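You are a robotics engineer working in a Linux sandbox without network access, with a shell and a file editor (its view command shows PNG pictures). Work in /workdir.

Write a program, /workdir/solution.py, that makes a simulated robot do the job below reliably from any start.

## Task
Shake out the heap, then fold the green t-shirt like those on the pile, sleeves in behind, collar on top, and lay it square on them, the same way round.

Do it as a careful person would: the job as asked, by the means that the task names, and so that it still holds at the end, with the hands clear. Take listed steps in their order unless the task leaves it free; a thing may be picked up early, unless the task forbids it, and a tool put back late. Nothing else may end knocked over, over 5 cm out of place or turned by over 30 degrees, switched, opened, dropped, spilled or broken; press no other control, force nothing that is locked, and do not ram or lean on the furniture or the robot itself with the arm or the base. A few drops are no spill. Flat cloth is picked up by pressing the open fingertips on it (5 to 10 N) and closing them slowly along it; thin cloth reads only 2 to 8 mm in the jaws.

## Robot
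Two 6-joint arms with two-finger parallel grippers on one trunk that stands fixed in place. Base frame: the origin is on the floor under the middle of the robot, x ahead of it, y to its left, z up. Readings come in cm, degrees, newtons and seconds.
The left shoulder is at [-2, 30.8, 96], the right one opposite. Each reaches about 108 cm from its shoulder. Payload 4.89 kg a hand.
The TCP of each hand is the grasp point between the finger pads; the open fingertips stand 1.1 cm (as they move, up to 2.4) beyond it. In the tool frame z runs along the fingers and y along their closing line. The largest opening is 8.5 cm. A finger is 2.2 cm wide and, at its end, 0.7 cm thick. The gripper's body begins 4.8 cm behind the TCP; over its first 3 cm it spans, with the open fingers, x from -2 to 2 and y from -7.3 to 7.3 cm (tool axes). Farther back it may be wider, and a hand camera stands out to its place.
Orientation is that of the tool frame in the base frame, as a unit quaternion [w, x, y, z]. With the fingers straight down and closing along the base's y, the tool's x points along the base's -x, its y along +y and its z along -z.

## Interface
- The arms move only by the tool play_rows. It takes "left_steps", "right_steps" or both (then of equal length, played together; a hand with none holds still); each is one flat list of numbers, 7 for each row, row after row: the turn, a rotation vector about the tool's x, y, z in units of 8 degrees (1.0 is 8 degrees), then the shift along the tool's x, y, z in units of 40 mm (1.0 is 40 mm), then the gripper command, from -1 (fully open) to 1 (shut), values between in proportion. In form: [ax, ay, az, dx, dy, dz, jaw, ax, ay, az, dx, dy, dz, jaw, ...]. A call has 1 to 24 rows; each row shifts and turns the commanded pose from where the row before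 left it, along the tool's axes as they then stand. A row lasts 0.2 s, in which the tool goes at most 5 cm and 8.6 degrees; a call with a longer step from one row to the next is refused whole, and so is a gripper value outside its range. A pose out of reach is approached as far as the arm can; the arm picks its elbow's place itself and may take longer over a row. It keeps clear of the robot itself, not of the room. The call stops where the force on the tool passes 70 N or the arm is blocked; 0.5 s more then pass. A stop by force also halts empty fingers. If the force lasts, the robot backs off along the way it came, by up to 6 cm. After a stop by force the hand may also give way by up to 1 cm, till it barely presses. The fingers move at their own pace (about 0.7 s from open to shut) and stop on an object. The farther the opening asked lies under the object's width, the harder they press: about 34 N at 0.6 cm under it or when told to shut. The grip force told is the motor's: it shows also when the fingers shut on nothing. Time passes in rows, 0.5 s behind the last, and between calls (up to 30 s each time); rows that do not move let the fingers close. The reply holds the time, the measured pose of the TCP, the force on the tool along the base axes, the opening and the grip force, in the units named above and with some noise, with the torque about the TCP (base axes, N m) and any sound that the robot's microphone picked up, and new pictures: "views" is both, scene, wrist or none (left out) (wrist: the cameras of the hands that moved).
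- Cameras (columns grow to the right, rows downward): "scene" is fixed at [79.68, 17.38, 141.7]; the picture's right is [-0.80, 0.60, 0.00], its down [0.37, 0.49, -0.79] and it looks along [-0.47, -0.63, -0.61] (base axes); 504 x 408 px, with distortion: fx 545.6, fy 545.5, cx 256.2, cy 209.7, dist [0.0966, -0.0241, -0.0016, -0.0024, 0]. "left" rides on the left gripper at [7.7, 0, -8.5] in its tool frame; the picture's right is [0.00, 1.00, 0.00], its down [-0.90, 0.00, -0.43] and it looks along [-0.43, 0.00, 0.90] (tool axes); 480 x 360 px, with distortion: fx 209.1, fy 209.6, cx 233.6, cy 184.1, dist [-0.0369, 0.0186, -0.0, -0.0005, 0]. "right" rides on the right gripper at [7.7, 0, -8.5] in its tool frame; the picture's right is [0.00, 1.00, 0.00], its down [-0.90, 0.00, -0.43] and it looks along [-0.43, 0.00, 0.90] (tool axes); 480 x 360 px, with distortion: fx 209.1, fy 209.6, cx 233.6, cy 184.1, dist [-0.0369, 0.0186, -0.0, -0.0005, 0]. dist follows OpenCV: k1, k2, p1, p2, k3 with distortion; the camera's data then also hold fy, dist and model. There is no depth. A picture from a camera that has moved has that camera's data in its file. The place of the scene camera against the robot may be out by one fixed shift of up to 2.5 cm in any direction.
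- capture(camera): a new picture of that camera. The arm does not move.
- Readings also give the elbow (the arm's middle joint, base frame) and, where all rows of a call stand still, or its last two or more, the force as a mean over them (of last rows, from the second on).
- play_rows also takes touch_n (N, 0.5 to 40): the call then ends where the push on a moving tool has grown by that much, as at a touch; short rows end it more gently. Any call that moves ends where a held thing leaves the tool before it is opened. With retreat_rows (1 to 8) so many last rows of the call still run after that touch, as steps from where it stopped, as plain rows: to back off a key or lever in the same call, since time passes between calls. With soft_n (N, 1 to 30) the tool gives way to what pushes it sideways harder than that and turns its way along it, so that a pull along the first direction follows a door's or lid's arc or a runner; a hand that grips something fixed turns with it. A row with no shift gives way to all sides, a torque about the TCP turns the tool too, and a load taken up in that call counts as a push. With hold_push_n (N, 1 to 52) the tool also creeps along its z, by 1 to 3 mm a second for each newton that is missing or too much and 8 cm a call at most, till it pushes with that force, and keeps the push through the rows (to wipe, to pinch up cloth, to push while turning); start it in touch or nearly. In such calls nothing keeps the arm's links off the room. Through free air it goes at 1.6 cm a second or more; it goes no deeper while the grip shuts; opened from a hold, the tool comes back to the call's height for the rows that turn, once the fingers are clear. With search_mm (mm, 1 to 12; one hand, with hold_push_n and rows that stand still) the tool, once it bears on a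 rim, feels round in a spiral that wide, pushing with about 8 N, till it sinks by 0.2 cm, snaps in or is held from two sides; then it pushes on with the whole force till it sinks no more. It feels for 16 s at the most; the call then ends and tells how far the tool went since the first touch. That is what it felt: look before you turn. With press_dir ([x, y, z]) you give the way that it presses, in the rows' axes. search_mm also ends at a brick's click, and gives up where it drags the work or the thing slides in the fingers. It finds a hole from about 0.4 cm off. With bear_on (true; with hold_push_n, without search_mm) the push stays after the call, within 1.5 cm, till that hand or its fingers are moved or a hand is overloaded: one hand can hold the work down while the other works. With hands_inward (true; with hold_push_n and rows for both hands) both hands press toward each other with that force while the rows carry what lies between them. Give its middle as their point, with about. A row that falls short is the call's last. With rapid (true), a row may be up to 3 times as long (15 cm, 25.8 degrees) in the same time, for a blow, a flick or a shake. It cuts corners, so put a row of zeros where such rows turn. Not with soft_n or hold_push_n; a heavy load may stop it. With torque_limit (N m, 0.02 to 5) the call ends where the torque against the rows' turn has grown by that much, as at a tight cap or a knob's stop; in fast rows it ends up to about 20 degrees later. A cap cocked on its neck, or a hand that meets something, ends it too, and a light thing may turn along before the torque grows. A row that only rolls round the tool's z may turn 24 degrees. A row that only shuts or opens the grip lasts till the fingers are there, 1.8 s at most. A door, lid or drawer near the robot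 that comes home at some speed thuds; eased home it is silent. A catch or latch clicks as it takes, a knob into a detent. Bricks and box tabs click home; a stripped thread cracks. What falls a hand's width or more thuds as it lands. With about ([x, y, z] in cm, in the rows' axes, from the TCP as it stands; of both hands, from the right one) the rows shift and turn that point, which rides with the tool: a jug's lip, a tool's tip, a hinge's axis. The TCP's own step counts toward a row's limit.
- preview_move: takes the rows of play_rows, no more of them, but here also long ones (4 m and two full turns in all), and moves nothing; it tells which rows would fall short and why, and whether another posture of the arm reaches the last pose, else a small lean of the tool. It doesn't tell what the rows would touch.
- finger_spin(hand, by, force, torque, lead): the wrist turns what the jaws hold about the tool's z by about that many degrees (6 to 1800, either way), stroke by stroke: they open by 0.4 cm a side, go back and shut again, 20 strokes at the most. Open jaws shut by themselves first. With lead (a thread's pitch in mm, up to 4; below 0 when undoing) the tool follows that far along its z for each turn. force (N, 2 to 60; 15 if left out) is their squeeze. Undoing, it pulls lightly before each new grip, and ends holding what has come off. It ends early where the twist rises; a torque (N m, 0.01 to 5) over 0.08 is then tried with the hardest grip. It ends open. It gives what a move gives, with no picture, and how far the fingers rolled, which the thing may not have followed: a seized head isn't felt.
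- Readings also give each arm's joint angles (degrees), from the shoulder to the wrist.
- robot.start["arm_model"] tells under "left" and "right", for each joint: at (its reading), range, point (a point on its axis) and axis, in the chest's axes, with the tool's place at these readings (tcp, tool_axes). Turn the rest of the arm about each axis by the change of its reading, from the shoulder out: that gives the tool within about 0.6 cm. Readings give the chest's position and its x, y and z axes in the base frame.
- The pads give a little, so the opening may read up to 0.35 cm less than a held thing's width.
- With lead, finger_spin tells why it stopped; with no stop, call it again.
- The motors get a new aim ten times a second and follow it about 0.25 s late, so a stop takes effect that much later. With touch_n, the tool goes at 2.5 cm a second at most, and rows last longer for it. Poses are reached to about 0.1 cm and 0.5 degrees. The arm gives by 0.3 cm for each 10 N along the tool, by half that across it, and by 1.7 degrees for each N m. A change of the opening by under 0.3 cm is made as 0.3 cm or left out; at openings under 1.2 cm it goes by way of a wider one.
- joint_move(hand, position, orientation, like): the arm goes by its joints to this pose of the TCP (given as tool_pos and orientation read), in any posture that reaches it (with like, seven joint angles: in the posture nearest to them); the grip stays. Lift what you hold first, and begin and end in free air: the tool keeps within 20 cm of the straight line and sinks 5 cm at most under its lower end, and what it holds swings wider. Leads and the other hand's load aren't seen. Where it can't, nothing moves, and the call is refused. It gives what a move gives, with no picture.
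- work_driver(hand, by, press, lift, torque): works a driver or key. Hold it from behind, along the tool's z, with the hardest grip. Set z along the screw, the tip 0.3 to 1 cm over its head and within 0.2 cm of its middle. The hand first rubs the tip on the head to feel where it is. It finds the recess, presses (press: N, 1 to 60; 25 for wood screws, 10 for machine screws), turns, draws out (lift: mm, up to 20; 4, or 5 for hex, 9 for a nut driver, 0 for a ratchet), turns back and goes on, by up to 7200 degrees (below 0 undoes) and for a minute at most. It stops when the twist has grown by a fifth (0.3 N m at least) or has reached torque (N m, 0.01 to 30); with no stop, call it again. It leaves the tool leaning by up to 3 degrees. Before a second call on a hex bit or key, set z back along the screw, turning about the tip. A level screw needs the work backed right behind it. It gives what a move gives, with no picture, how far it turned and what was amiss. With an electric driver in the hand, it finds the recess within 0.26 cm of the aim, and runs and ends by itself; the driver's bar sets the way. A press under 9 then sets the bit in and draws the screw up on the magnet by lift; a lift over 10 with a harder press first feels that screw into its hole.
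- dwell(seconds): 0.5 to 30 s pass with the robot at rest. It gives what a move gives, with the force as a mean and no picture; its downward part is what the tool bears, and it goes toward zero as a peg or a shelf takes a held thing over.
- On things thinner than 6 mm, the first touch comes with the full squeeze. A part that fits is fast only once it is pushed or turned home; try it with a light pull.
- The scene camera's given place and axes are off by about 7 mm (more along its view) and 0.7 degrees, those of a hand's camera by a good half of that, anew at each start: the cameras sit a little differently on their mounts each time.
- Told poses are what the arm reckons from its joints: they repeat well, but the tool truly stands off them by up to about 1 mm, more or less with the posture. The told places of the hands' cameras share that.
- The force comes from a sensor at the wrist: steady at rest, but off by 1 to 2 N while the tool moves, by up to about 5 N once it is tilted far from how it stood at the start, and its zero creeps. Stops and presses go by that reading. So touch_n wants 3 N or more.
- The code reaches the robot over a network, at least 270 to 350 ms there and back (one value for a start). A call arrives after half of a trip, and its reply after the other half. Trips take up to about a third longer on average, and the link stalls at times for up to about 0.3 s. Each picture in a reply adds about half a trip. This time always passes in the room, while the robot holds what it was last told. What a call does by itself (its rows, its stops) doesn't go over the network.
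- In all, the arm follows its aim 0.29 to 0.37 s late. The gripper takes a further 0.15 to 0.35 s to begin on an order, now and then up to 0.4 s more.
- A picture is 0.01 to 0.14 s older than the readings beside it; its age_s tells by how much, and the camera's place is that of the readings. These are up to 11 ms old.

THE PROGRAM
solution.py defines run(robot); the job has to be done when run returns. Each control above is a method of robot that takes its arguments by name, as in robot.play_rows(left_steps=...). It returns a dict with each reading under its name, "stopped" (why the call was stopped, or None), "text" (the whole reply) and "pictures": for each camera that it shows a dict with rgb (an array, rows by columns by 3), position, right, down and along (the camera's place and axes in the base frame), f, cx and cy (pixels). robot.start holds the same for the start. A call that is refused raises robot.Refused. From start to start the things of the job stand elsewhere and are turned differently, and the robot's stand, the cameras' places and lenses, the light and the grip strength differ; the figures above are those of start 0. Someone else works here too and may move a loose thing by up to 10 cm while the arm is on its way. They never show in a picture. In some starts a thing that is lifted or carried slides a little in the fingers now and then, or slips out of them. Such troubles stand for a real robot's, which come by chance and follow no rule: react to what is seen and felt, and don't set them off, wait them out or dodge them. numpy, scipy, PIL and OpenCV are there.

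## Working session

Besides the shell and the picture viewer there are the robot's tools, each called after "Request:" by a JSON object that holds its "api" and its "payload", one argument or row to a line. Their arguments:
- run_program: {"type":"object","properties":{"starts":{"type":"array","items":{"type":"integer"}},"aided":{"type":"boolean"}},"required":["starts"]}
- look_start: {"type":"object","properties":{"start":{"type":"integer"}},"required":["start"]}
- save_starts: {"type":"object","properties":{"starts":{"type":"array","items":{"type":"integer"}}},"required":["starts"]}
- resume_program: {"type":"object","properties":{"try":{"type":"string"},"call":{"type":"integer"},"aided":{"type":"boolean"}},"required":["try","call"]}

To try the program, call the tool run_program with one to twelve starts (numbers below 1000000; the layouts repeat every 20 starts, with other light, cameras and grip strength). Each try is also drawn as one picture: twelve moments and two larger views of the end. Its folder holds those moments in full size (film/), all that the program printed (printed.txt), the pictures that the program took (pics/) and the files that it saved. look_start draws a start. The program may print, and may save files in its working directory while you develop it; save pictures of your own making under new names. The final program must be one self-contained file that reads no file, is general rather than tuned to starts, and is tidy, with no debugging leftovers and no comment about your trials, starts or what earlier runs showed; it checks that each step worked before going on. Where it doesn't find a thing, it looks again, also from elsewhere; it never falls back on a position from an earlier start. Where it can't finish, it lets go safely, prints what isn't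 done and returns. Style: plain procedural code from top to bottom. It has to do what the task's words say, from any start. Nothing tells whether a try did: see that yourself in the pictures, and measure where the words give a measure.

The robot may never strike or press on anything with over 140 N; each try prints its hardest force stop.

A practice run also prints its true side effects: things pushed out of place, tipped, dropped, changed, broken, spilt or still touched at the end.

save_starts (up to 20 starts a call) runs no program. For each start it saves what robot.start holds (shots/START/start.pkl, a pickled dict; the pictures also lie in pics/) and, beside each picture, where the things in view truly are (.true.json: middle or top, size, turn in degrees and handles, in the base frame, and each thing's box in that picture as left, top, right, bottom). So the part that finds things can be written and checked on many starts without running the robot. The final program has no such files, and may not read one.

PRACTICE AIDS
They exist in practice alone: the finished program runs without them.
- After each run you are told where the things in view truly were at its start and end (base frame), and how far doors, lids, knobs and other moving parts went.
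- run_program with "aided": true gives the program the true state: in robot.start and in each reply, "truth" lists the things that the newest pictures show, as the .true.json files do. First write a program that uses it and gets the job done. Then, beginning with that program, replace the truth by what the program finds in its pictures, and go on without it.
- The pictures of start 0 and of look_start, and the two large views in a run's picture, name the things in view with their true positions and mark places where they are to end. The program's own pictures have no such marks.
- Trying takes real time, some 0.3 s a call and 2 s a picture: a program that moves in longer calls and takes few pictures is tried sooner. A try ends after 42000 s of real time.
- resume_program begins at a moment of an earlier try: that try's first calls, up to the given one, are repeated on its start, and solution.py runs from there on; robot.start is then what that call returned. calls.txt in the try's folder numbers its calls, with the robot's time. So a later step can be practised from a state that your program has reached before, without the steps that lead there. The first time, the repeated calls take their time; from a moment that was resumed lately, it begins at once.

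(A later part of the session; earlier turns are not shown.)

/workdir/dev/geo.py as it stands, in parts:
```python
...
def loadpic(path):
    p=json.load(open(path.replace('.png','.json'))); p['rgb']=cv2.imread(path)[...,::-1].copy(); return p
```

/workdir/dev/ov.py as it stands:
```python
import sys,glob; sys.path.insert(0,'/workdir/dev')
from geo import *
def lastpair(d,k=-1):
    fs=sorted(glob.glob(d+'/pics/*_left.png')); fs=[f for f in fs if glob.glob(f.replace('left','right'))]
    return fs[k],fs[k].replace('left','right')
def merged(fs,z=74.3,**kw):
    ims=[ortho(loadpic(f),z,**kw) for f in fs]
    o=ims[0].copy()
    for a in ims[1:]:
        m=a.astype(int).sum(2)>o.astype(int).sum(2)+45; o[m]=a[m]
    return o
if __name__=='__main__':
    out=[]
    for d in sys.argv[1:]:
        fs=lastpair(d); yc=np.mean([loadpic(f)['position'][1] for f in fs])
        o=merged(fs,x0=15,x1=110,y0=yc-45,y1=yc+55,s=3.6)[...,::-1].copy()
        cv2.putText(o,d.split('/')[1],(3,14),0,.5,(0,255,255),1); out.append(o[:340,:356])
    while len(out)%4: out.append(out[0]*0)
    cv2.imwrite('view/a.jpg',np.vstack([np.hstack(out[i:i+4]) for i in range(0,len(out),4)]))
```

```bash
cd /workdir; cat > dev/stages.py <<'EOF'
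import sys,glob,os; sys.path.insert(0,'/workdir/dev')
from ov import *
# one row per run: every overview (both hand cameras looking down), rectified
rows=[]
for d in sys.argv[1:]:
    row=[]
    for f in sorted(glob.glob(d+'/pics/*_left.png'))[1:]:
        p=loadpic(f)
        if p['along'][2]>-.93 or p['position'][2]<110: continue
        fs=[f]; g=f.replace('left','right')
        if os.path.exists(g) and loadpic(g)['along'][2]<-.93 and loadpic(g)['position'][2]>110: fs.append(g)
        yc=np.mean([loadpic(x)['position'][1] for x in fs])
        o=merged(fs,x0=22,x1=100,y0=yc-45,y1=yc+45,s=3)[...,::-1].copy()[:230,:266]
        cv2.putText(o,d.split('start')[1]+' '+os.path.basename(f)[:3],(3,14),0,.5,(0,0,255),1); row.append(o)
    row=row[-5:]
    while len(row)<5: row.append(np.zeros((230,266,3),np.uint8))
    rows.append(np.hstack(row))
cv2.imwrite('view/a.jpg',np.vstack(rows))
EOF
python3 dev/stages.py runs/007_start{7,14,19,18,11,3,12}; cut -c1-175 runs/007_start14/log.txt | sed 's/; the commanded.*//'
```

```text
   T own [[72.5, -6.7, 74.3], [57.5, -6.3, 74.2], [71.0, 4.3, 74.1], [66.7, -12.4, 74.1]] neck [47.2, 0.7, 74.8] open 0.13 top 86.2 real 83559
pinched t 10.7 | l [69.77, 3.39, 76.64] F[-0.6, -0.4, 6.2] gap 0.4 g 42.1 | r [44.98, -35.04, 109.97] F[0.4, -0.2, 0.6] gap 8.53 g 0.0
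high t 17.8 | l [62.08, 4.88, 170.64] F[-1.4, 1.9, -5.3] gap 0.4 g 42.0 | r [40.57, -13.01, 108.04] F[0.8, 0.4, 2.3] gap 8.53 g 0.1
   T own [[57.4, -0.5, 94.3], [69.0, 5.9, 116.8], [64.0, 3.8, 171.6], [67.1, 9.5, 101.0]] neck [64.0, -4.2, 134.3] open 0.06 top 172.4 real 83849
   T own [[57.5, -0.6, 94.3], [69.0, 5.9, 116.8], [64.0, 3.8, 171.6], [67.1, 9.6, 101.0]] neck [64.0, -4.1, 134.2] open 0.06 top 172.3 real 83872
air grasp t 29.9 | l [62.11, 4.85, 170.65] F[-1.5, 2.0, -5.2] gap 0.4 g 42.4 | r [57.81, -0.35, 95.55] F[0.3, 0.7, 2.2] gap 0.24 g 44.6
d 75.40251985179276
spread t 33.8 | l [51.88, 35.65, 132.05] F[0.2, 1.1, -1.3] gap 0.4 g 41.7 | r [52.06, -37.69, 131.96] F[0.5, 1.3, 0.5] gap 0.24 g 44.2
laid t 41.5 | l [81.61, 35.82, 83.87] F[-0.5, -0.6, -0.1] gap 0.4 g 41.4 | r [81.74, -37.7, 84.05] F[-0.2, 1.0, 0.4] gap 0.24 g 45.3
   T own [[81.7, -39.2, 83.2], [57.1, -7.5, 74.1], [83.8, 37.0, 74.3], [36.9, -12.8, 74.2]] neck [50.1, 22.0, 74.2] open 0.68 top 86.3 real 84139
y0,y1 -42.557387448341615 -90
pinched t 59.3 | l [38.9, -14.99, 76.62] F[-1.0, 1.3, 7.1] gap 0.36 g 4.4 | r [81.72, -37.7, 84.09] F[0.2, -0.1, 0.2] gap 0.24 g 44.3
room 59.442244514345646 neck y 62.5
  short left 0.6 [ 51.51  21.1  149.62] [ 51.   21.2 150. ]
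side hold t 64.4 | l [51.51, 21.1, 149.62] F[0.1, 0.8, -1.5] gap 0.2 g 44.6 | r [51.24, -27.84, 138.16] F[0.4, 0.8, -0.6] gap 0.24 g 44.8
   T own [[51.3, -29.4, 137.2], [45.8, -31.8, 97.7], [50.5, 16.9, 76.7], [53.0, 23.2, 147.7]] neck [54.5, 27.8, 109.5] open 0.12 top 149.4 real 84372
laid far t 75.8 | l [88.46, 21.37, 91.21] F[0.4, 0.2, 0.2] gap 0.2 g 45.2 | r [85.55, -27.95, 81.34] F[-0.5, 0.0, 0.3] gap 0.24 g 44.9
   T own [[85.5, -29.4, 80.4], [50.1, -25.6, 66.1], [32.2, 16.4, 74.1], [89.3, 23.7, 89.3]] neck [59.3, 27.6, 74.2] open 0.75 top 91.0 real 84461
look far fold t 86.5 | l [61.09, 25.1, 119.95] F[-0.8, -1.4, 0.3] gap 8.53 g 0.0 | r [60.98, -15.0, 119.98] F[0.7, -0.2, -0.3] gap 8.53 g 0.2
   T own [[72.6, -27.5, 72.2], [49.4, -25.2, 66.1], [32.2, 16.5, 74.1], [62.4, 23.2, 76.7]] neck [58.9, 27.5, 74.2] open 0.64 top 78.6 real 84541
frame [62.3014368  35.03951261] 98.31537581856918 local [[1.1, -63.4], [-21.5, -57.7], [-32.5, -14.0], [-1.6, -11.7]] [-4.5 -7. ]
pinched t 99.3 | l [29.92, 13.87, 76.8] F[1.4, -0.5, 6.5] gap 0.32 g 44.6 | r [48.18, -23.37, 76.62] F[0.1, -1.1, 5.8] gap 0.48 g 5.6
look near fold t 113.5 | l [66.0, 24.98, 119.91] F[-1.1, -1.0, 0.5] gap 8.53 g 0.0 | r [66.09, -14.98, 120.0] F[-0.7, -0.3, -0.7] gap 8.53 g 0.1
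   T own [[71.2, -27.3, 72.0], [56.7, -24.5, 76.0], [67.0, 21.2, 77.0], [61.9, 23.5, 76.2]] neck [58.6, 27.5, 74.2] open 0.43 top 79.8 real 84776
 local [[-0.2, -63.0], [-14.2, -58.1], [2.6, -14.4], [-2.1, -11.4]] [-4.8 -6.9]
pinched t 126.5 | l [82.64, -22.11, 76.57] F[-2.4, 0.8, 5.8] gap 0.0 g 36.1 | r [59.59, -25.08, 76.83] F[0.4, -4.3, 7.0] gap 0.64 g 20.2
look cross fold t 138.8 | l [66.07, 34.82, 120.06] F[-0.8, -0.6, 0.4] gap 8.48 g 0.0 | r [62.5, -7.14, 120.01] F[-0.1, 0.1, -0.7] gap 8.53 g 0.0
   T own [[48.5, -4.1, 75.0], [49.3, 22.6, 77.8], [66.9, 20.6, 77.1], [61.8, 23.4, 75.9]] neck [58.7, 27.7, 74.2] open 0.26 top 81.0 real 85037
 local [[-19.3, -36.7], [-14.7, -10.4], [2.5, -15.0], [-2.2, -11.4]] [-4.6 -6.7]
pinched t 150.1 | l [67.26, 1.72, 77.58] F[0.7, -1.0, 7.1] gap 0.56 g 32.1 | r [45.16, -40.1, 115.11] F[1.2, 0.3, 0.0] gap 8.53 g 0.2
   T own [[74.3, 44.6, 102.5], [60.9, 47.5, 79.0], [66.6, 37.6, 74.6], [64.7, 52.0, 83.8]] neck [70.0, 44.8, 74.2] open 0.11 top 120.8 real 85201
placed t 164.7 | l [29.9, 49.24, 83.17] F[0.4, -1.9, 0.3] gap 0.52 g 29.6 | r [45.19, -40.09, 115.11] F[0.8, 0.6, 0.2] gap 8.53 g 0.0
   T own [[44.5, 41.8, 82.0], [55.9, 47.3, 81.0], [66.5, 37.6, 74.5], [57.6, 51.5, 79.6]] neck [68.4, 46.2, 74.2] open 0.26 top 85.0 real 85293
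```

View /workdir/view/a.jpg

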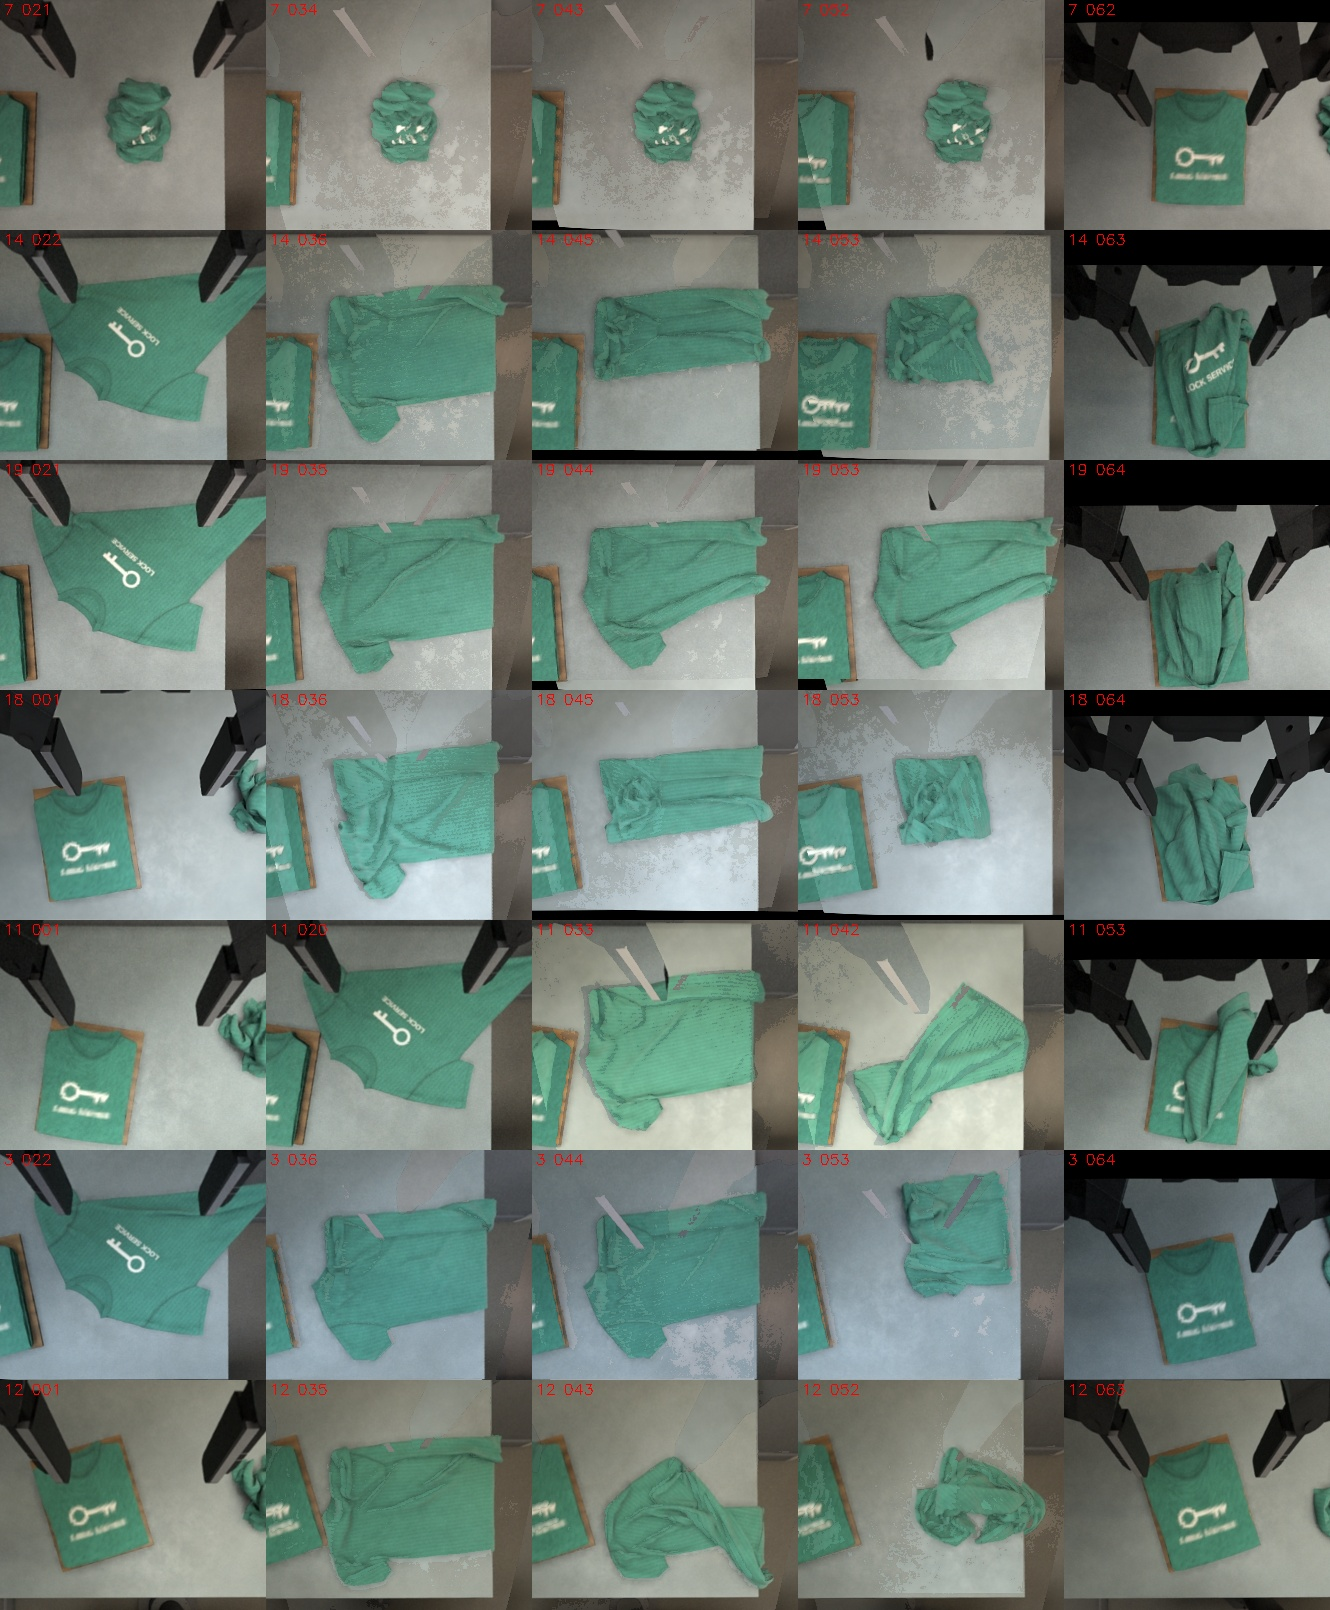

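```bash
cd /workdir && ls dev runs && cat dev/lib.py
```

```text
dev:
e1.py
e2.py
e3.py
e4.py
e5.py
geo.py
kin.py
lib.py
m5.py
mock.py
mont.py
ov.py
stages.py

runs:
002_start1
003_start0
004_start0
004_start12
004_start5
005_start11
005_start12
005_start14
005_start15
005_start16
005_start17
005_start18
005_start19
005_start3
005_start6
005_start7
005_start9
006_start11
006_start12
006_start14
006_start15
006_start16
006_start18
006_start19
006_start6
006_start7
006_start9
007_start11
007_start12
007_start14
007_start15
007_start16
007_start18
007_start19
007_start3
007_start6
007_start7
007_start9
import numpy as np, cv2, time
from scipy.spatial.transform import Rotation as Rot

HANDS=('left','right')
def log(*a):
    with open('log.txt','a') as f: print(*a,file=f)
S={}
def note(r):
    S['r']=r
    return r
def pose(h):
    r=S['r']; w,x,y,z=r[h+'_orientation']
    return np.array(r[h+'_tool_pos'],float), Rot.from_quat([x,y,z,w]).as_matrix()
def ori(yaw=0,pitch=0,roll=0):
    """fingers down; pitch>0 swings the fingers toward the yaw heading; roll about the heading"""
    return Rot.from_euler('ZYX',[yaw,-pitch,roll],degrees=True).as_matrix()@np.diag([-1.,1,-1])
def jaw_of(gap): return float(np.clip(1-2*gap/8.5,-1,1))
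def begin(robot):
    S['robot']=robot; note(robot.start)
    S['jaw']={h:(1. if robot.start[h+'_finger_gap']<2 and robot.start[h+'_grasp_force']>3 else jaw_of(robot.start[h+'_finger_gap'])) for h in HANDS}
def play(paths,**kw):
    """paths: hand -> list of (p,R,jaw)"""
    n=len(next(iter(paths.values()))); views=kw.pop('views',None)
    for i in range(0,n,24):
        a={}
        for h,path in paths.items():
            p0,R0=pose(h) if i==0 else path[i-1][:2]
            rows=[]
            for p,R,j in path[i:i+24]:
                rows+=[*(Rot.from_matrix(R0.T@R).as_rotvec(degrees=True)/8),*(R0.T@(p-p0)/4),j]; p0,R0=p,R
                S['jaw'][h]=j
            a[h+'_steps']=[float(v) for v in rows]
        if views and i+24>=n: a['views']=views
        r=note(S['robot'].play_rows(**a,**kw))
        if r['stopped']:
            log('  stopped:',r['stopped']); break
    return r
def line(a,b,n,j):
    rv=Rot.from_matrix(a[1].T@b[1]).as_rotvec()
    return [(a[0]+(b[0]-a[0])*k/n,a[1]@Rot.from_rotvec(rv*k/n).as_matrix(),j) for k in range(1,n+1)]
def move(step=4.5,turn=8,jaw=None,**kw):
    goals={h:kw.pop(h) for h in HANDS if h in kw}
    ways={}
    for h,g in goals.items():
        g=g if isinstance(g,list) else [g]
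        w=[pose(h)]
        for p,R in g: w.append((np.array(p,float),w[-1][1] if R is None else R))
        ways[h]=w
    paths={h:[] for h in ways}
    for k in range(len(next(iter(ways.values())))-1):
        n=1
        for w in ways.values():
            n=max(n,np.linalg.norm(w[k+1][0]-w[k][0])/step,np.degrees(Rot.from_matrix(w[k][1].T@w[k+1][1]).magnitude())/turn)
        for h,w in ways.items():
            j=S['jaw'][h] if jaw is None else (jaw[h] if isinstance(jaw,dict) else jaw)
            paths[h]+=line(w[k],w[k+1],int(np.ceil(n)),j)
    r=play(paths,**kw)
    for h,w in ways.items():
        e=np.linalg.norm(pose(h)[0]-w[-1][0])
        if e>0.5 and 'touch_n' not in kw: log('  short',h,round(e,1),pose(h)[0],w[-1][0])
    return r
def grip(hands,j,n=1,**kw):
    return play({h:[(*pose(h),S['jaw'][h]+(j-S['jaw'][h])*k/n) for k in range(1,n+1)] for h in hands},**kw)
def snap(c):
    r=S['robot'].capture(camera=c); S['r']={**S['r'],**{k:r[k] for k in ('truth','t') if k in r}}; return r['pictures'][c]
def show(tag=''):
    r=S['r']
    log(tag,'t',r['t'],*[f"| {h[0]} {r[h+'_tool_pos']} F{r[h+'_wrist_force']} gap {r[h+'_finger_gap']} g {r[h+'_grasp_force']}" for h in HANDS])
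def truth():
    for t in S['r'].get('truth',[]) or []:
        if isinstance(t,dict) and 'neck' in t: return t

BASE={'left':np.array([6.,42,96]),'right':np.array([6.,-42,96])}
OTHER={'left':'right','right':'left'}
TZ=74.
UP=np.array([0,0,1.])
def unit(v): v=np.asarray(v,float); return v/np.linalg.norm(v)
def P3(xy,z): return np.array([xy[0],xy[1],z],float)
def heading(h,p): return np.degrees(np.arctan2(p[1]-BASE[h][1],p[0]-BASE[h][0]))
def stretch(h,p,R):
    a=R[:,2]; W=np.asarray(p,float)-24.2*a-BASE[h]; s=-1 if h=='left' else 1
    r=np.hypot(W[0],W[1]); th=np.arctan2(W[1],W[0])-s*np.arcsin(min(1,13.3/r))
    e=np.array([np.cos(th),np.sin(th),0]); n=np.array([-e[1],e[0],0])
    Q=W-10*unit(np.cross(a,n))
    return np.hypot(Q@e,Q[2])
def lean(h,p,yaw=0,least=0,limit=78.5):
    hd=np.radians(heading(h,p)); ax=np.array([np.sin(hd),-np.cos(hd),0])
    best=None
    if least==0 and stretch(h,p,ori(yaw))<26:
        for t in range(0,-45,-1):
            R=Rot.from_rotvec(ax*np.radians(t)).as_matrix()@ori(yaw)
            if stretch(h,p,R)>=26: break
        return R
    for t in range(int(least),100):
        R=Rot.from_rotvec(ax*np.radians(t)).as_matrix()@ori(yaw); s=stretch(h,p,R)
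        if s<=limit: return R
        if best is None or s<best[0]: best=(s,R)
    return best[1]
def at(h,p,yaw=0,least=0): return (np.array(p,float),lean(h,p,yaw,least))
def still(hands,jaws,**kw):
    paths={}
    for h in hands:
        p,R=pose(h)
        paths[h]=[(p+R[:,0]*0.06*(k%2==0),R,j) for k,j in enumerate(jaws)]
    return play(paths,**kw)
def pinch(goals,gap=4.5,z=TZ,mode=0):
    hs=list(goals)
    move(**{h:[at(h,P3(g[0],z+16),g[1]),at(h,P3(g[0],z+4),g[1])] for h,g in goals.items()},jaw=jaw_of(gap))
    for h in hs:
        move(**{h:(P3(goals[h][0],z),None)},step=.5,touch_n=4)
    show('touch')
    if mode==0: still(hs,[jaw_of(3),jaw_of(1.5),1,1,1,1,1])
    elif mode==1: still(hs,[1]*6)
    else: still(hs,[jaw_of(3),jaw_of(1.5),1,1],hold_push_n=7)
    show('pinched')
def shake(hands,amp=10,n=3,d=(0,0,-1),**kw):
    paths={}
    for h in hands:
        p,R=pose(h); j=S['jaw'][h]; q=p+amp*np.array(d,float)
        paths[h]=[(q,R,j),(q,R,j),(p,R,j),(p,R,j)]*n
    return play(paths,rapid=True,**kw)
def release(hands,gap=4.5,rise=12,**kw):
    paths={}
    for h in hands:
        p,R=pose(h); j=jaw_of(gap)
        paths[h]=[(p+UP*z,R,j) for z in (.1,.2,.3,.4,.6,1,2,4,8,rise)]
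    return play(paths,**kw)
def tshow():
    t=truth()
    if t: log('   T own',t['own_corners'],'neck',t['neck'],'open',t['lies_open'],'top',t['top_z'],'real',round(time.time()%100000))
    return t
LAY={0:(56.3,-37.7,-50,26),1:(77.7,-8.1,-20,37.5),2:(74.8,-9.2,-20.5,37.5),3:(56.8,19.2,1,23.5),6:(61.1,2.9,-15,28),7:(61.6,6.7,-15.5,23),9:(51.3,-4.8,-25.5,18),11:(60.8,13.3,-5,18.5),12:(62.9,-19.6,-35,27.5),14:(59.5,-4.2,-25,18),15:(63.3,7.2,-15.5,28.5),16:(71.1,-1,-15.5,38.5),18:(64.5,-12.3,-29.5,23),19:(58.2,-.6,-14.5,18.5)}
def layout():
    c=truth()['centre']; k=min(LAY,key=lambda k:np.hypot(LAY[k][0]-c[0],LAY[k][1]-c[1]))
    return k,LAY[k][2],LAY[k][3]
def overview(xc,yc):
    pl=[xc+4,yc+22,122]; pr=[xc+4,yc-22,122]
    move(left=(pl,ori(0,-15)) if stretch('left',pl,ori(0,-15))<79 else at('left',pl),right=(pr,ori(0,-15)) if stretch('right',pr,ori(0,-15))<79 else at('right',pr),jaw=-1,views='both')
    show('overview'); return tshow()
def ang(v): return np.degrees(np.arctan2(v[1],v[0]))
def wrap(a,c=0,per=360): return (a-c+per/2)%per-per/2+c
def yaw_close(c,near=0): return wrap(ang(c)-90,near,180)
def rigid(A,B):
    A=np.array(A,float);B=np.array(B,float);a=A-A.mean(0);b=B-B.mean(0)
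    U,_,Vt=np.linalg.svd(b.T@a); M=U@Vt
    return M,B.mean(0)-M@A.mean(0)
def pinch(goals,gap=4.5,z=TZ,push=7,mode=0):
    hs=list(goals)
    move(**{h:[at(h,P3(g[0],z+14),g[1]),at(h,P3(g[0],z+3.3),g[1])] for h,g in goals.items()},jaw=jaw_of(gap))
    still(hs,[jaw_of(gap)]*5+([jaw_of(gap*.6),1,1] if mode==0 else [1,1]),hold_push_n=push)
    show('pinched')
def release(hands,gap=3,rise=10,back=(0,0,0),**kw):
    paths={}
    for h in hands:
        p,R=pose(h); j=jaw_of(gap)
        paths[h]=[(p-R[:,2]*z,R,j) for z in (0,.3,1,2.5,5,8)]
    return play(paths,**kw)
def yaw_of(h):
    R=pose(h)[1]; a=R[:,2]; ax=np.cross(a,-UP); s=np.linalg.norm(ax)
    Q=(Rot.from_rotvec(ax/s*np.arctan2(s,-a[2])).as_matrix() if s>1e-6 else np.eye(3))@R
    return ang(Q[:,1])-90
def carry(ways,step=3.5,least=0,**kw):
    """ways: hand -> list of (xy,z,yaw)"""
    return move(**{h:[at(h,P3(xy,z),yaw,least) for xy,z,yaw in w] for h,w in ways.items()},step=step,**kw)
def pile_truth():
    P=[t for t in S['r'].get('truth',[]) if t['name'].startswith('folded')]
    if P:
        t=max(P,key=lambda t:t['centre'][2]); S['pile']=(np.array(t['centre'][:2]),t['yaw']+90)
    return S.get('pile')
def look(xy,tag='',z=120):
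    g={}
    for h,s in (('left',1),('right',-1)):
        p=np.array([xy[0]+2,xy[1]+s*20,z],float)
        while stretch(h,p,ori(0,-15))>79: p[:2]+=unit(BASE[h][:2]-p[:2])
        g[h]=(p,ori(0,-15))
    move(**g,jaw=-1,views='wrist'); show('look '+tag); pile_truth(); return tshow()
```

```bash
cd /workdir && cat dev/e5.py && cat dev/geo.py dev/ov.py dev/stages.py dev/mont.py
```

```text
def run(robot):
    begin(robot); T=tshow(); k,yr,xn=layout(); xn=max(xn,29)
    second,cross,mode={6:('conv','two',0),7:('conv','one',0),9:('conv','two',1),14:('conv','two',0),19:('conv','one',1),18:('conv','two',0),
        15:('page','one',0),11:('page','one',1),16:('page','two',0),3:('page','two',0),12:('page','two',1)}[k]
    c=np.array(T['centre']); tip=np.array(T['own_corners'][2])
    g=tip[:2]+unit((c-tip)[:2])*1.5
    yc=yr+28
    move(right=at('right',[45,min(-35,yr-10),110]),left=([50,yr+60,118],ori(0,-15)),views='wrist'); pile_truth()
    pinch({'left':(g,0)},mode=mode)
    top=np.array([62,max(yc,5),171.]); hd=heading('left',top); hr=heading('right',top)
    u=np.array([np.cos(np.radians(hr)),np.sin(np.radians(hr)),0])
    move(left=[at('left',P3(g,95)),at('left',[60,yc,130]),(top,ori(hd,80))],right=[pose('right'),pose('right'),(P3(top-u*28,108),ori(hr,45))]); show('high')
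    shake(['left'],amp=14,n=2)
    note(robot.dwell(seconds=.5)); snap('right'); T=tshow()
    q=np.array(T['own_corners'])[0]+UP*1.5
    Rg=ori(hr,62)
    move(right=(q-Rg[:,2]*14,Rg),jaw=-1,views='wrist'); T=tshow()
    q=np.array(T['own_corners'])[0]+UP*1.5
    move(right=(q+Rg[:,2]*.5,Rg),step=3,jaw=-1)
    grip(['right'],1); show('air grasp')
    d=np.linalg.norm(pose('left')[0]-pose('right')[0]); log('d',d)
    yd=yr+24; yH=90*(k in (9,19,11,12,14,3))
    mid0=(pose('left')[0]+pose('right')[0])/2; mid1=np.array([52,yd,132.])
    L=[];Rr=[]
    for f in (1/3,2/3,1):
        a=np.radians(90*(1-f)); m=mid0+(mid1-mid0)*f; v=np.array([0,np.cos(a),np.sin(a)])*(d/2-(1 if f==1 else 3))
        L.append(at('left',m+v,hd*(1-f),least=80-40*f)); Rr.append(at('right',m-v,hr*(1-f)+yH*f,least=70-30*f))
    move(left=L,right=Rr); show('spread')
    shake(HANDS,amp=10,n=1)
    x0=xn+8; hang=47
    prof=[(x0,TZ+hang+2),(x0+hang*.35,TZ+hang*.68),(x0+hang*.7,TZ+hang*.36),(x0+hang*.95,TZ+10)]
    carry({h:[((x,yd+s*(d/2-1)),z,yH*(s<0)) for x,z in prof] for h,s in (('left',1),('right',-1))}); show('laid')
    release(['left']); move(left=([xn+32,yr+30,118],ori(0,-15)) if stretch('left',[xn+32,yr+30,118],ori(0,-15))<79 else at('left',[xn+26,yr+34,118]),jaw=-1,views='wrist'); T=tshow(); pile_truth()
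    own=np.array(T['own_corners'])[:,:2]; N=np.array(T['neck'])[:2]
    M,o=rigid([(35.1,-13.3),(0,0)]*5+[(-35.1,-13.3)],[own[3],N]*5+[own[2]]); ev=M[:,0]
    gS=o+M@[35,-16.3]
    yS=ang(ev); y1=-90; y0=y1-wrap(180-yS); log('y0,y1',y0,y1)
    pinch({'left':(gS,y0)},mode=mode)
    pc,pa=S['pile']; pa=np.radians(pa)
    edge=min((pc[1]-14.3/np.cos(pa)+(x-pc[0])*np.tan(pa)) for x in (xn+22,xn+44))
    yN=max(edge-3,yr+62.5); log('room',edge-yr,'neck y',yN-yr)
    yL=yN-16.3; yR=yL-49; X0=xn+1.5
    pr=pose('right')[0]; yr0=yaw_of('right')
    carry({'left':[(gS,TZ+25,y0),((gS+[xn+25,yL])/2,TZ+55,(y0+y1)/2),((xn+22,yL),TZ+76,y1)],'right':[(pr[:2],TZ+22,yH),((pr[:2]+[xn+22,yR])/2,TZ+48,yH),((xn+22,yR),TZ+64,yH)]},step=4.5); show('side hold')
    shake(HANDS,amp=6,d=(1,0,0),n=1,views='both'); tshow()
    wl=[];wr=[]
    for s,z in ((0,75),(12,61),(25,48),(38,35),(51.3,22),(58,17)):
        wl.append(((X0+s,yL),TZ+2.3+z-2,y1)); wr.append(((X0+min(s,55),yR),TZ+2.3+max(z-2-12,5),yH))
    carry({'left':wl,'right':wr},views='both'); show('laid far'); tshow()
    Xf=X0+51.3
    carry({'left':[((Xf,yL),TZ+20,y1),((Xf-12,yL),TZ+13,y1),((Xf-20,yL),TZ+4,y1)],'right':[((Xf,yR),TZ+9,yH),((Xf-4.5,yR),TZ+7,yH),((Xf-8,yR),TZ+4,yH)]},step=2.5)
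    release(HANDS)
    T=look((xn+30,yr+30),'far fold')
    def frame(T,idx):
        own=np.array(T['own_corners'])[:,:2]; N=np.array(T['neck'])[:2]
        M,o=rigid([(-35.1,-13.3),(-23.3,-65.4),(0,0)],[own[2],own[1],N]); 
        log('frame',o,ang(M[:,1]),'local',np.round((own-o)@M,1).tolist(),np.round((N-o)@M,1))
        return M,o
    M,o=frame(T,0); W=lambda v,u:o+M@np.array([v,u])
    yv=wrap(ang(M[:,0])+90,0,180); yu=wrap(ang(M[:,1])+90,0,180)
    yl=wrap(yv,-90,180); yrr=wrap(yv,90,180)
    def arc(v0,vf,u,yaw,zs=4):
        r=abs(v0-vf); s=np.sign(vf-v0)
        return [(W(vf-s*r*np.cos(t),u),TZ+2.5+max(r*.85*np.sin(t),0)+(zs-2.5)*t/np.pi,yaw) for t in np.radians([30,60,90,120,150])]+[(W(vf+s*(r-1),u),TZ+zs,yaw)]
    def on_table(v,u):
        while W(v,u)[1]<yr+1.5: u+=.25
        return u
    if second=='conv':
        uh=on_table(-22.5,-63.5)
        pinch({'left':(W(-35,-16.3),yl),'right':(W(-22.5,uh),yrr)},mode=mode)
        carry({'left':arc(-35,-14.3,-16.3,yl),'right':arc(-22.5,-14.3,uh,yrr)},step=2.5); release(HANDS)
        T=look((xn+35,yr+30),'near fold'); own=np.array(T['own_corners'])[:,:2]; log(' local',np.round((own-o)@M,1).tolist(),np.round((np.array(T['neck'][:2])-o)@M,1))
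        uh=on_table(0,-64); r=-35-uh
        def carc(v): return [(W(v,-35-r*np.cos(t)),TZ+2.5+r*.75*np.sin(t)+1.5*t/np.pi,yu) for t in np.radians([25,55,90,125,155])]+[(W(v,-35+r-1.5),TZ+4.5,yu)]
        if cross=='two':
            pinch({'left':(W(11.5,uh),yu),'right':(W(-11.5,uh),yu)},mode=mode)
            carry({'left':carc(11.5),'right':carc(-11.5)},step=3); release(HANDS)
        else:
            pinch({'left':(W(0,uh),yu)},mode=mode)
            carry({'left':carc(0)},step=3); release(['left'])
        T=look((xn+35,yr+40),'cross fold'); own=np.array(T['own_corners'])[:,:2]; log(' local',np.round((own-o)@M,1).tolist(),np.round((np.array(T['neck'][:2])-o)@M,1))
        gp=W(0,-33.5); front=-M[:,1]
    else:
        ua=-7; ub=on_table(13,-62)
        yl2=wrap(yv,-90,180); 
        pinch({'left':(W(13,ua),yl),'right':(W(13,ub),yrr)},mode=mode)
        sh=max(0,xn+2-W(-42.9,-35)[0])
        def page(u,yaw):
            w=[(W(13-27.3*(1-np.cos(t)),u),TZ+2.5+27.3*np.sin(t),yaw) for t in np.radians([25,50])]
            w+=[(W(-14.3+sh+27.3*np.cos(t),u),TZ+2.5+26*np.sin(t),yaw) for t in np.radians([50,90,120,150])]
            return w+[(W(-14.3+sh-26.5,u),TZ+4,yaw)]
        carry({'left':page(ua,yl),'right':page(ub,yrr)},step=3); release(HANDS)
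        T=look((xn+22,yr+30),'page'); own=np.array(T['own_corners'])[:,:2]; log(' local',np.round((own-o)@M,1).tolist(),np.round((np.array(T['neck'][:2])-o)@M,1))
        o=np.array(T['neck'][:2]); gp=W(0,-35); front=M[:,1]
        if cross=='two':
            pinch({'left':(W(11.5,-35),yu),'right':(W(-11.5,-35),yu)},mode=mode,gap=5.5)
            prof=[(0,-35,15),(4,-35,30),(8,-30,42),(8,-12,41),(8,-12,37),(8,-24,25),(8,-36,13),(8,-47,4.5)]
            carry({h:[(W(s*11.5+dv,u),TZ+z,yu) for dv,u,z in prof] for h,s in (('left',1),('right',-1))},step=3); release(HANDS)
            T=look((xn+25,yr+30),'cross fold')
            o=np.array(T['neck'][:2]); gp=W(0,-33.5)
    pc,pa=S['pile']; e=np.array([np.cos(np.radians(pa)),np.sin(np.radians(pa))])
    turn=wrap(ang(e)-ang(front)); y0=wrap(yu,-turn/2,180); y1=y0+turn
    move(right=at('right',[45,-40,115]))
    pinch({'left':(gp,y0)},mode=mode,gap=5.5)
    PZ=78.8
    carry({'left':[(gp+M[:,1]*10*(cross=='two' or second=='conv'),TZ+16,y0),(gp+M[:,1]*24*(cross=='two' or second=='conv'),TZ+36,y0),(gp+M[:,1]*28*(cross=='two' or second=='conv'),TZ+48,y0)]},views='both')
    carry({'left':[(pc+e*21,PZ+41,y1)]},views='both'); snap('right'); tshow()
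    carry({'left':[(pc+e*s,PZ+z,y1) for s,z in ((21,37.5),(9,27),(-3,16),(-12,8),(-17,4.2))]},step=2.5,views='both'); show('placed')
    release(['left'])
    move(left=(P3(pc,108),ori(0,-20)) if stretch('left',P3(pc,108),ori(0,-20))<79 else at('left',P3(pc-[10,0],108)),jaw=-1,views='both'); tshow()
import numpy as np, cv2, pickle, json
def K_of(p): return np.array([[p['f'],0,p['cx']],[0,p.get('fy',p['f']),p['cy']],[0,0,1.]])
def Rc(p): return np.array([p['right'],p['down'],p['along']],float)
def project(p,P):
    P=np.asarray(P,float).reshape(-1,3)
    c=(P-np.array(p['position']))@Rc(p).T
    z=np.maximum(c[:,2],1e-3)
    x=c[:,0]/z;y=c[:,1]/z
    k1,k2,p1,p2,k3=p['dist']; r2=np.minimum(x*x+y*y,4)
    g=1+k1*r2+k2*r2*r2+k3*r2**3
    xd=x*g+2*p1*x*y+p2*(r2+2*x*x); yd=y*g+p1*(r2+2*y*y)+2*p2*x*y
    uv=np.stack([xd*p['f']+p['cx'],yd*p.get('fy',p['f'])+p['cy']],1)
    uv[(c[:,2]<=1)|(x*x+y*y>3.9)]=-1000
    return uv
def rays(p,uv):
    n=cv2.undistortPoints(np.asarray(uv,float).reshape(-1,1,2),K_of(p),np.array(p['dist'],float)).reshape(-1,2)
    return np.c_[n,np.ones(len(n))]@Rc(p)
def on_plane(p,uv,z):
    d=rays(p,uv); o=np.array(p['position']); return o+d*((z-o[2])/d[:,2])[:,None]
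def ortho(p,z,x0=10,x1=120,y0=-70,y1=130,s=4):
    xs=np.arange(x1,x0,-1/s); ys=np.arange(y1,y0,-1/s)
    X,Y=np.meshgrid(xs,ys,indexing='ij')
    uv=project(p,np.stack([X.ravel(),Y.ravel(),np.full(X.size,z)],1)).astype(np.float32).reshape(*X.shape,2)
    return cv2.remap(p['rgb'],uv[...,0],uv[...,1],cv2.INTER_LINEAR)
def loadpic(path):
    p=json.load(open(path.replace('.png','.json'))); p['rgb']=cv2.imread(path)[...,::-1].copy(); return p
import sys,glob; sys.path.insert(0,'/workdir/dev')
from geo import *
def lastpair(d,k=-1):
    fs=sorted(glob.glob(d+'/pics/*_left.png')); fs=[f for f in fs if glob.glob(f.replace('left','right'))]
    return fs[k],fs[k].replace('left','right')
def merged(fs,z=74.3,**kw):
    ims=[ortho(loadpic(f),z,**kw) for f in fs]
    o=ims[0].copy()
    for a in ims[1:]:
        m=a.astype(int).sum(2)>o.astype(int).sum(2)+45; o[m]=a[m]
    return o
if __name__=='__main__':
    out=[]
    for d in sys.argv[1:]:
        fs=lastpair(d); yc=np.mean([loadpic(f)['position'][1] for f in fs])
        o=merged(fs,x0=15,x1=110,y0=yc-45,y1=yc+55,s=3.6)[...,::-1].copy()
        cv2.putText(o,d.split('/')[1],(3,14),0,.5,(0,255,255),1); out.append(o[:340,:356])
    while len(out)%4: out.append(out[0]*0)
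    cv2.imwrite('view/a.jpg',np.vstack([np.hstack(out[i:i+4]) for i in range(0,len(out),4)]))
import sys,glob,os; sys.path.insert(0,'/workdir/dev')
from ov import *
# one row per run: every overview (both hand cameras looking down), rectified
rows=[]
for d in sys.argv[1:]:
    row=[]
    for f in sorted(glob.glob(d+'/pics/*_left.png'))[1:]:
        p=loadpic(f)
        if p['along'][2]>-.93 or p['position'][2]<110: continue
        fs=[f]; g=f.replace('left','right')
        if os.path.exists(g) and loadpic(g)['along'][2]<-.93 and loadpic(g)['position'][2]>110: fs.append(g)
        yc=np.mean([loadpic(x)['position'][1] for x in fs])
        o=merged(fs,x0=22,x1=100,y0=yc-45,y1=yc+45,s=3)[...,::-1].copy()[:230,:266]
        cv2.putText(o,d.split('start')[1]+' '+os.path.basename(f)[:3],(3,14),0,.5,(0,0,255),1); row.append(o)
    row=row[-5:]
    while len(row)<5: row.append(np.zeros((230,266,3),np.uint8))
    rows.append(np.hstack(row))
cv2.imwrite('view/a.jpg',np.vstack(rows))
import sys,cv2,numpy as np,glob,os
# usage: mont.py out cols scale files...
out,cols,sc=sys.argv[1],int(sys.argv[2]),float(sys.argv[3]); fs=sys.argv[4:]
ims=[]
for f in fs:
    im=cv2.imread(f); im=cv2.resize(im,None,fx=sc,fy=sc,interpolation=cv2.INTER_AREA if sc<1 else cv2.INTER_CUBIC)
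    lab=f.split('/')[1][:3]+f.split('/')[1].split('start')[-1].join([':',' ']) if f.startswith('runs') else ''
    cv2.putText(im,lab+os.path.basename(f)[:-4],(3,13),0,.45,(0,255,255),1); ims.append(im)
H=max(i.shape[0] for i in ims);W=max(i.shape[1] for i in ims)
rows=-(-len(ims)//cols); M=np.zeros((rows*H,cols*W,3),np.uint8)
for k,i in enumerate(ims): M[k//cols*H:k//cols*H+i.shape[0],k%cols*W:k%cols*W+i.shape[1]]=i
cv2.imwrite(out,M)
```

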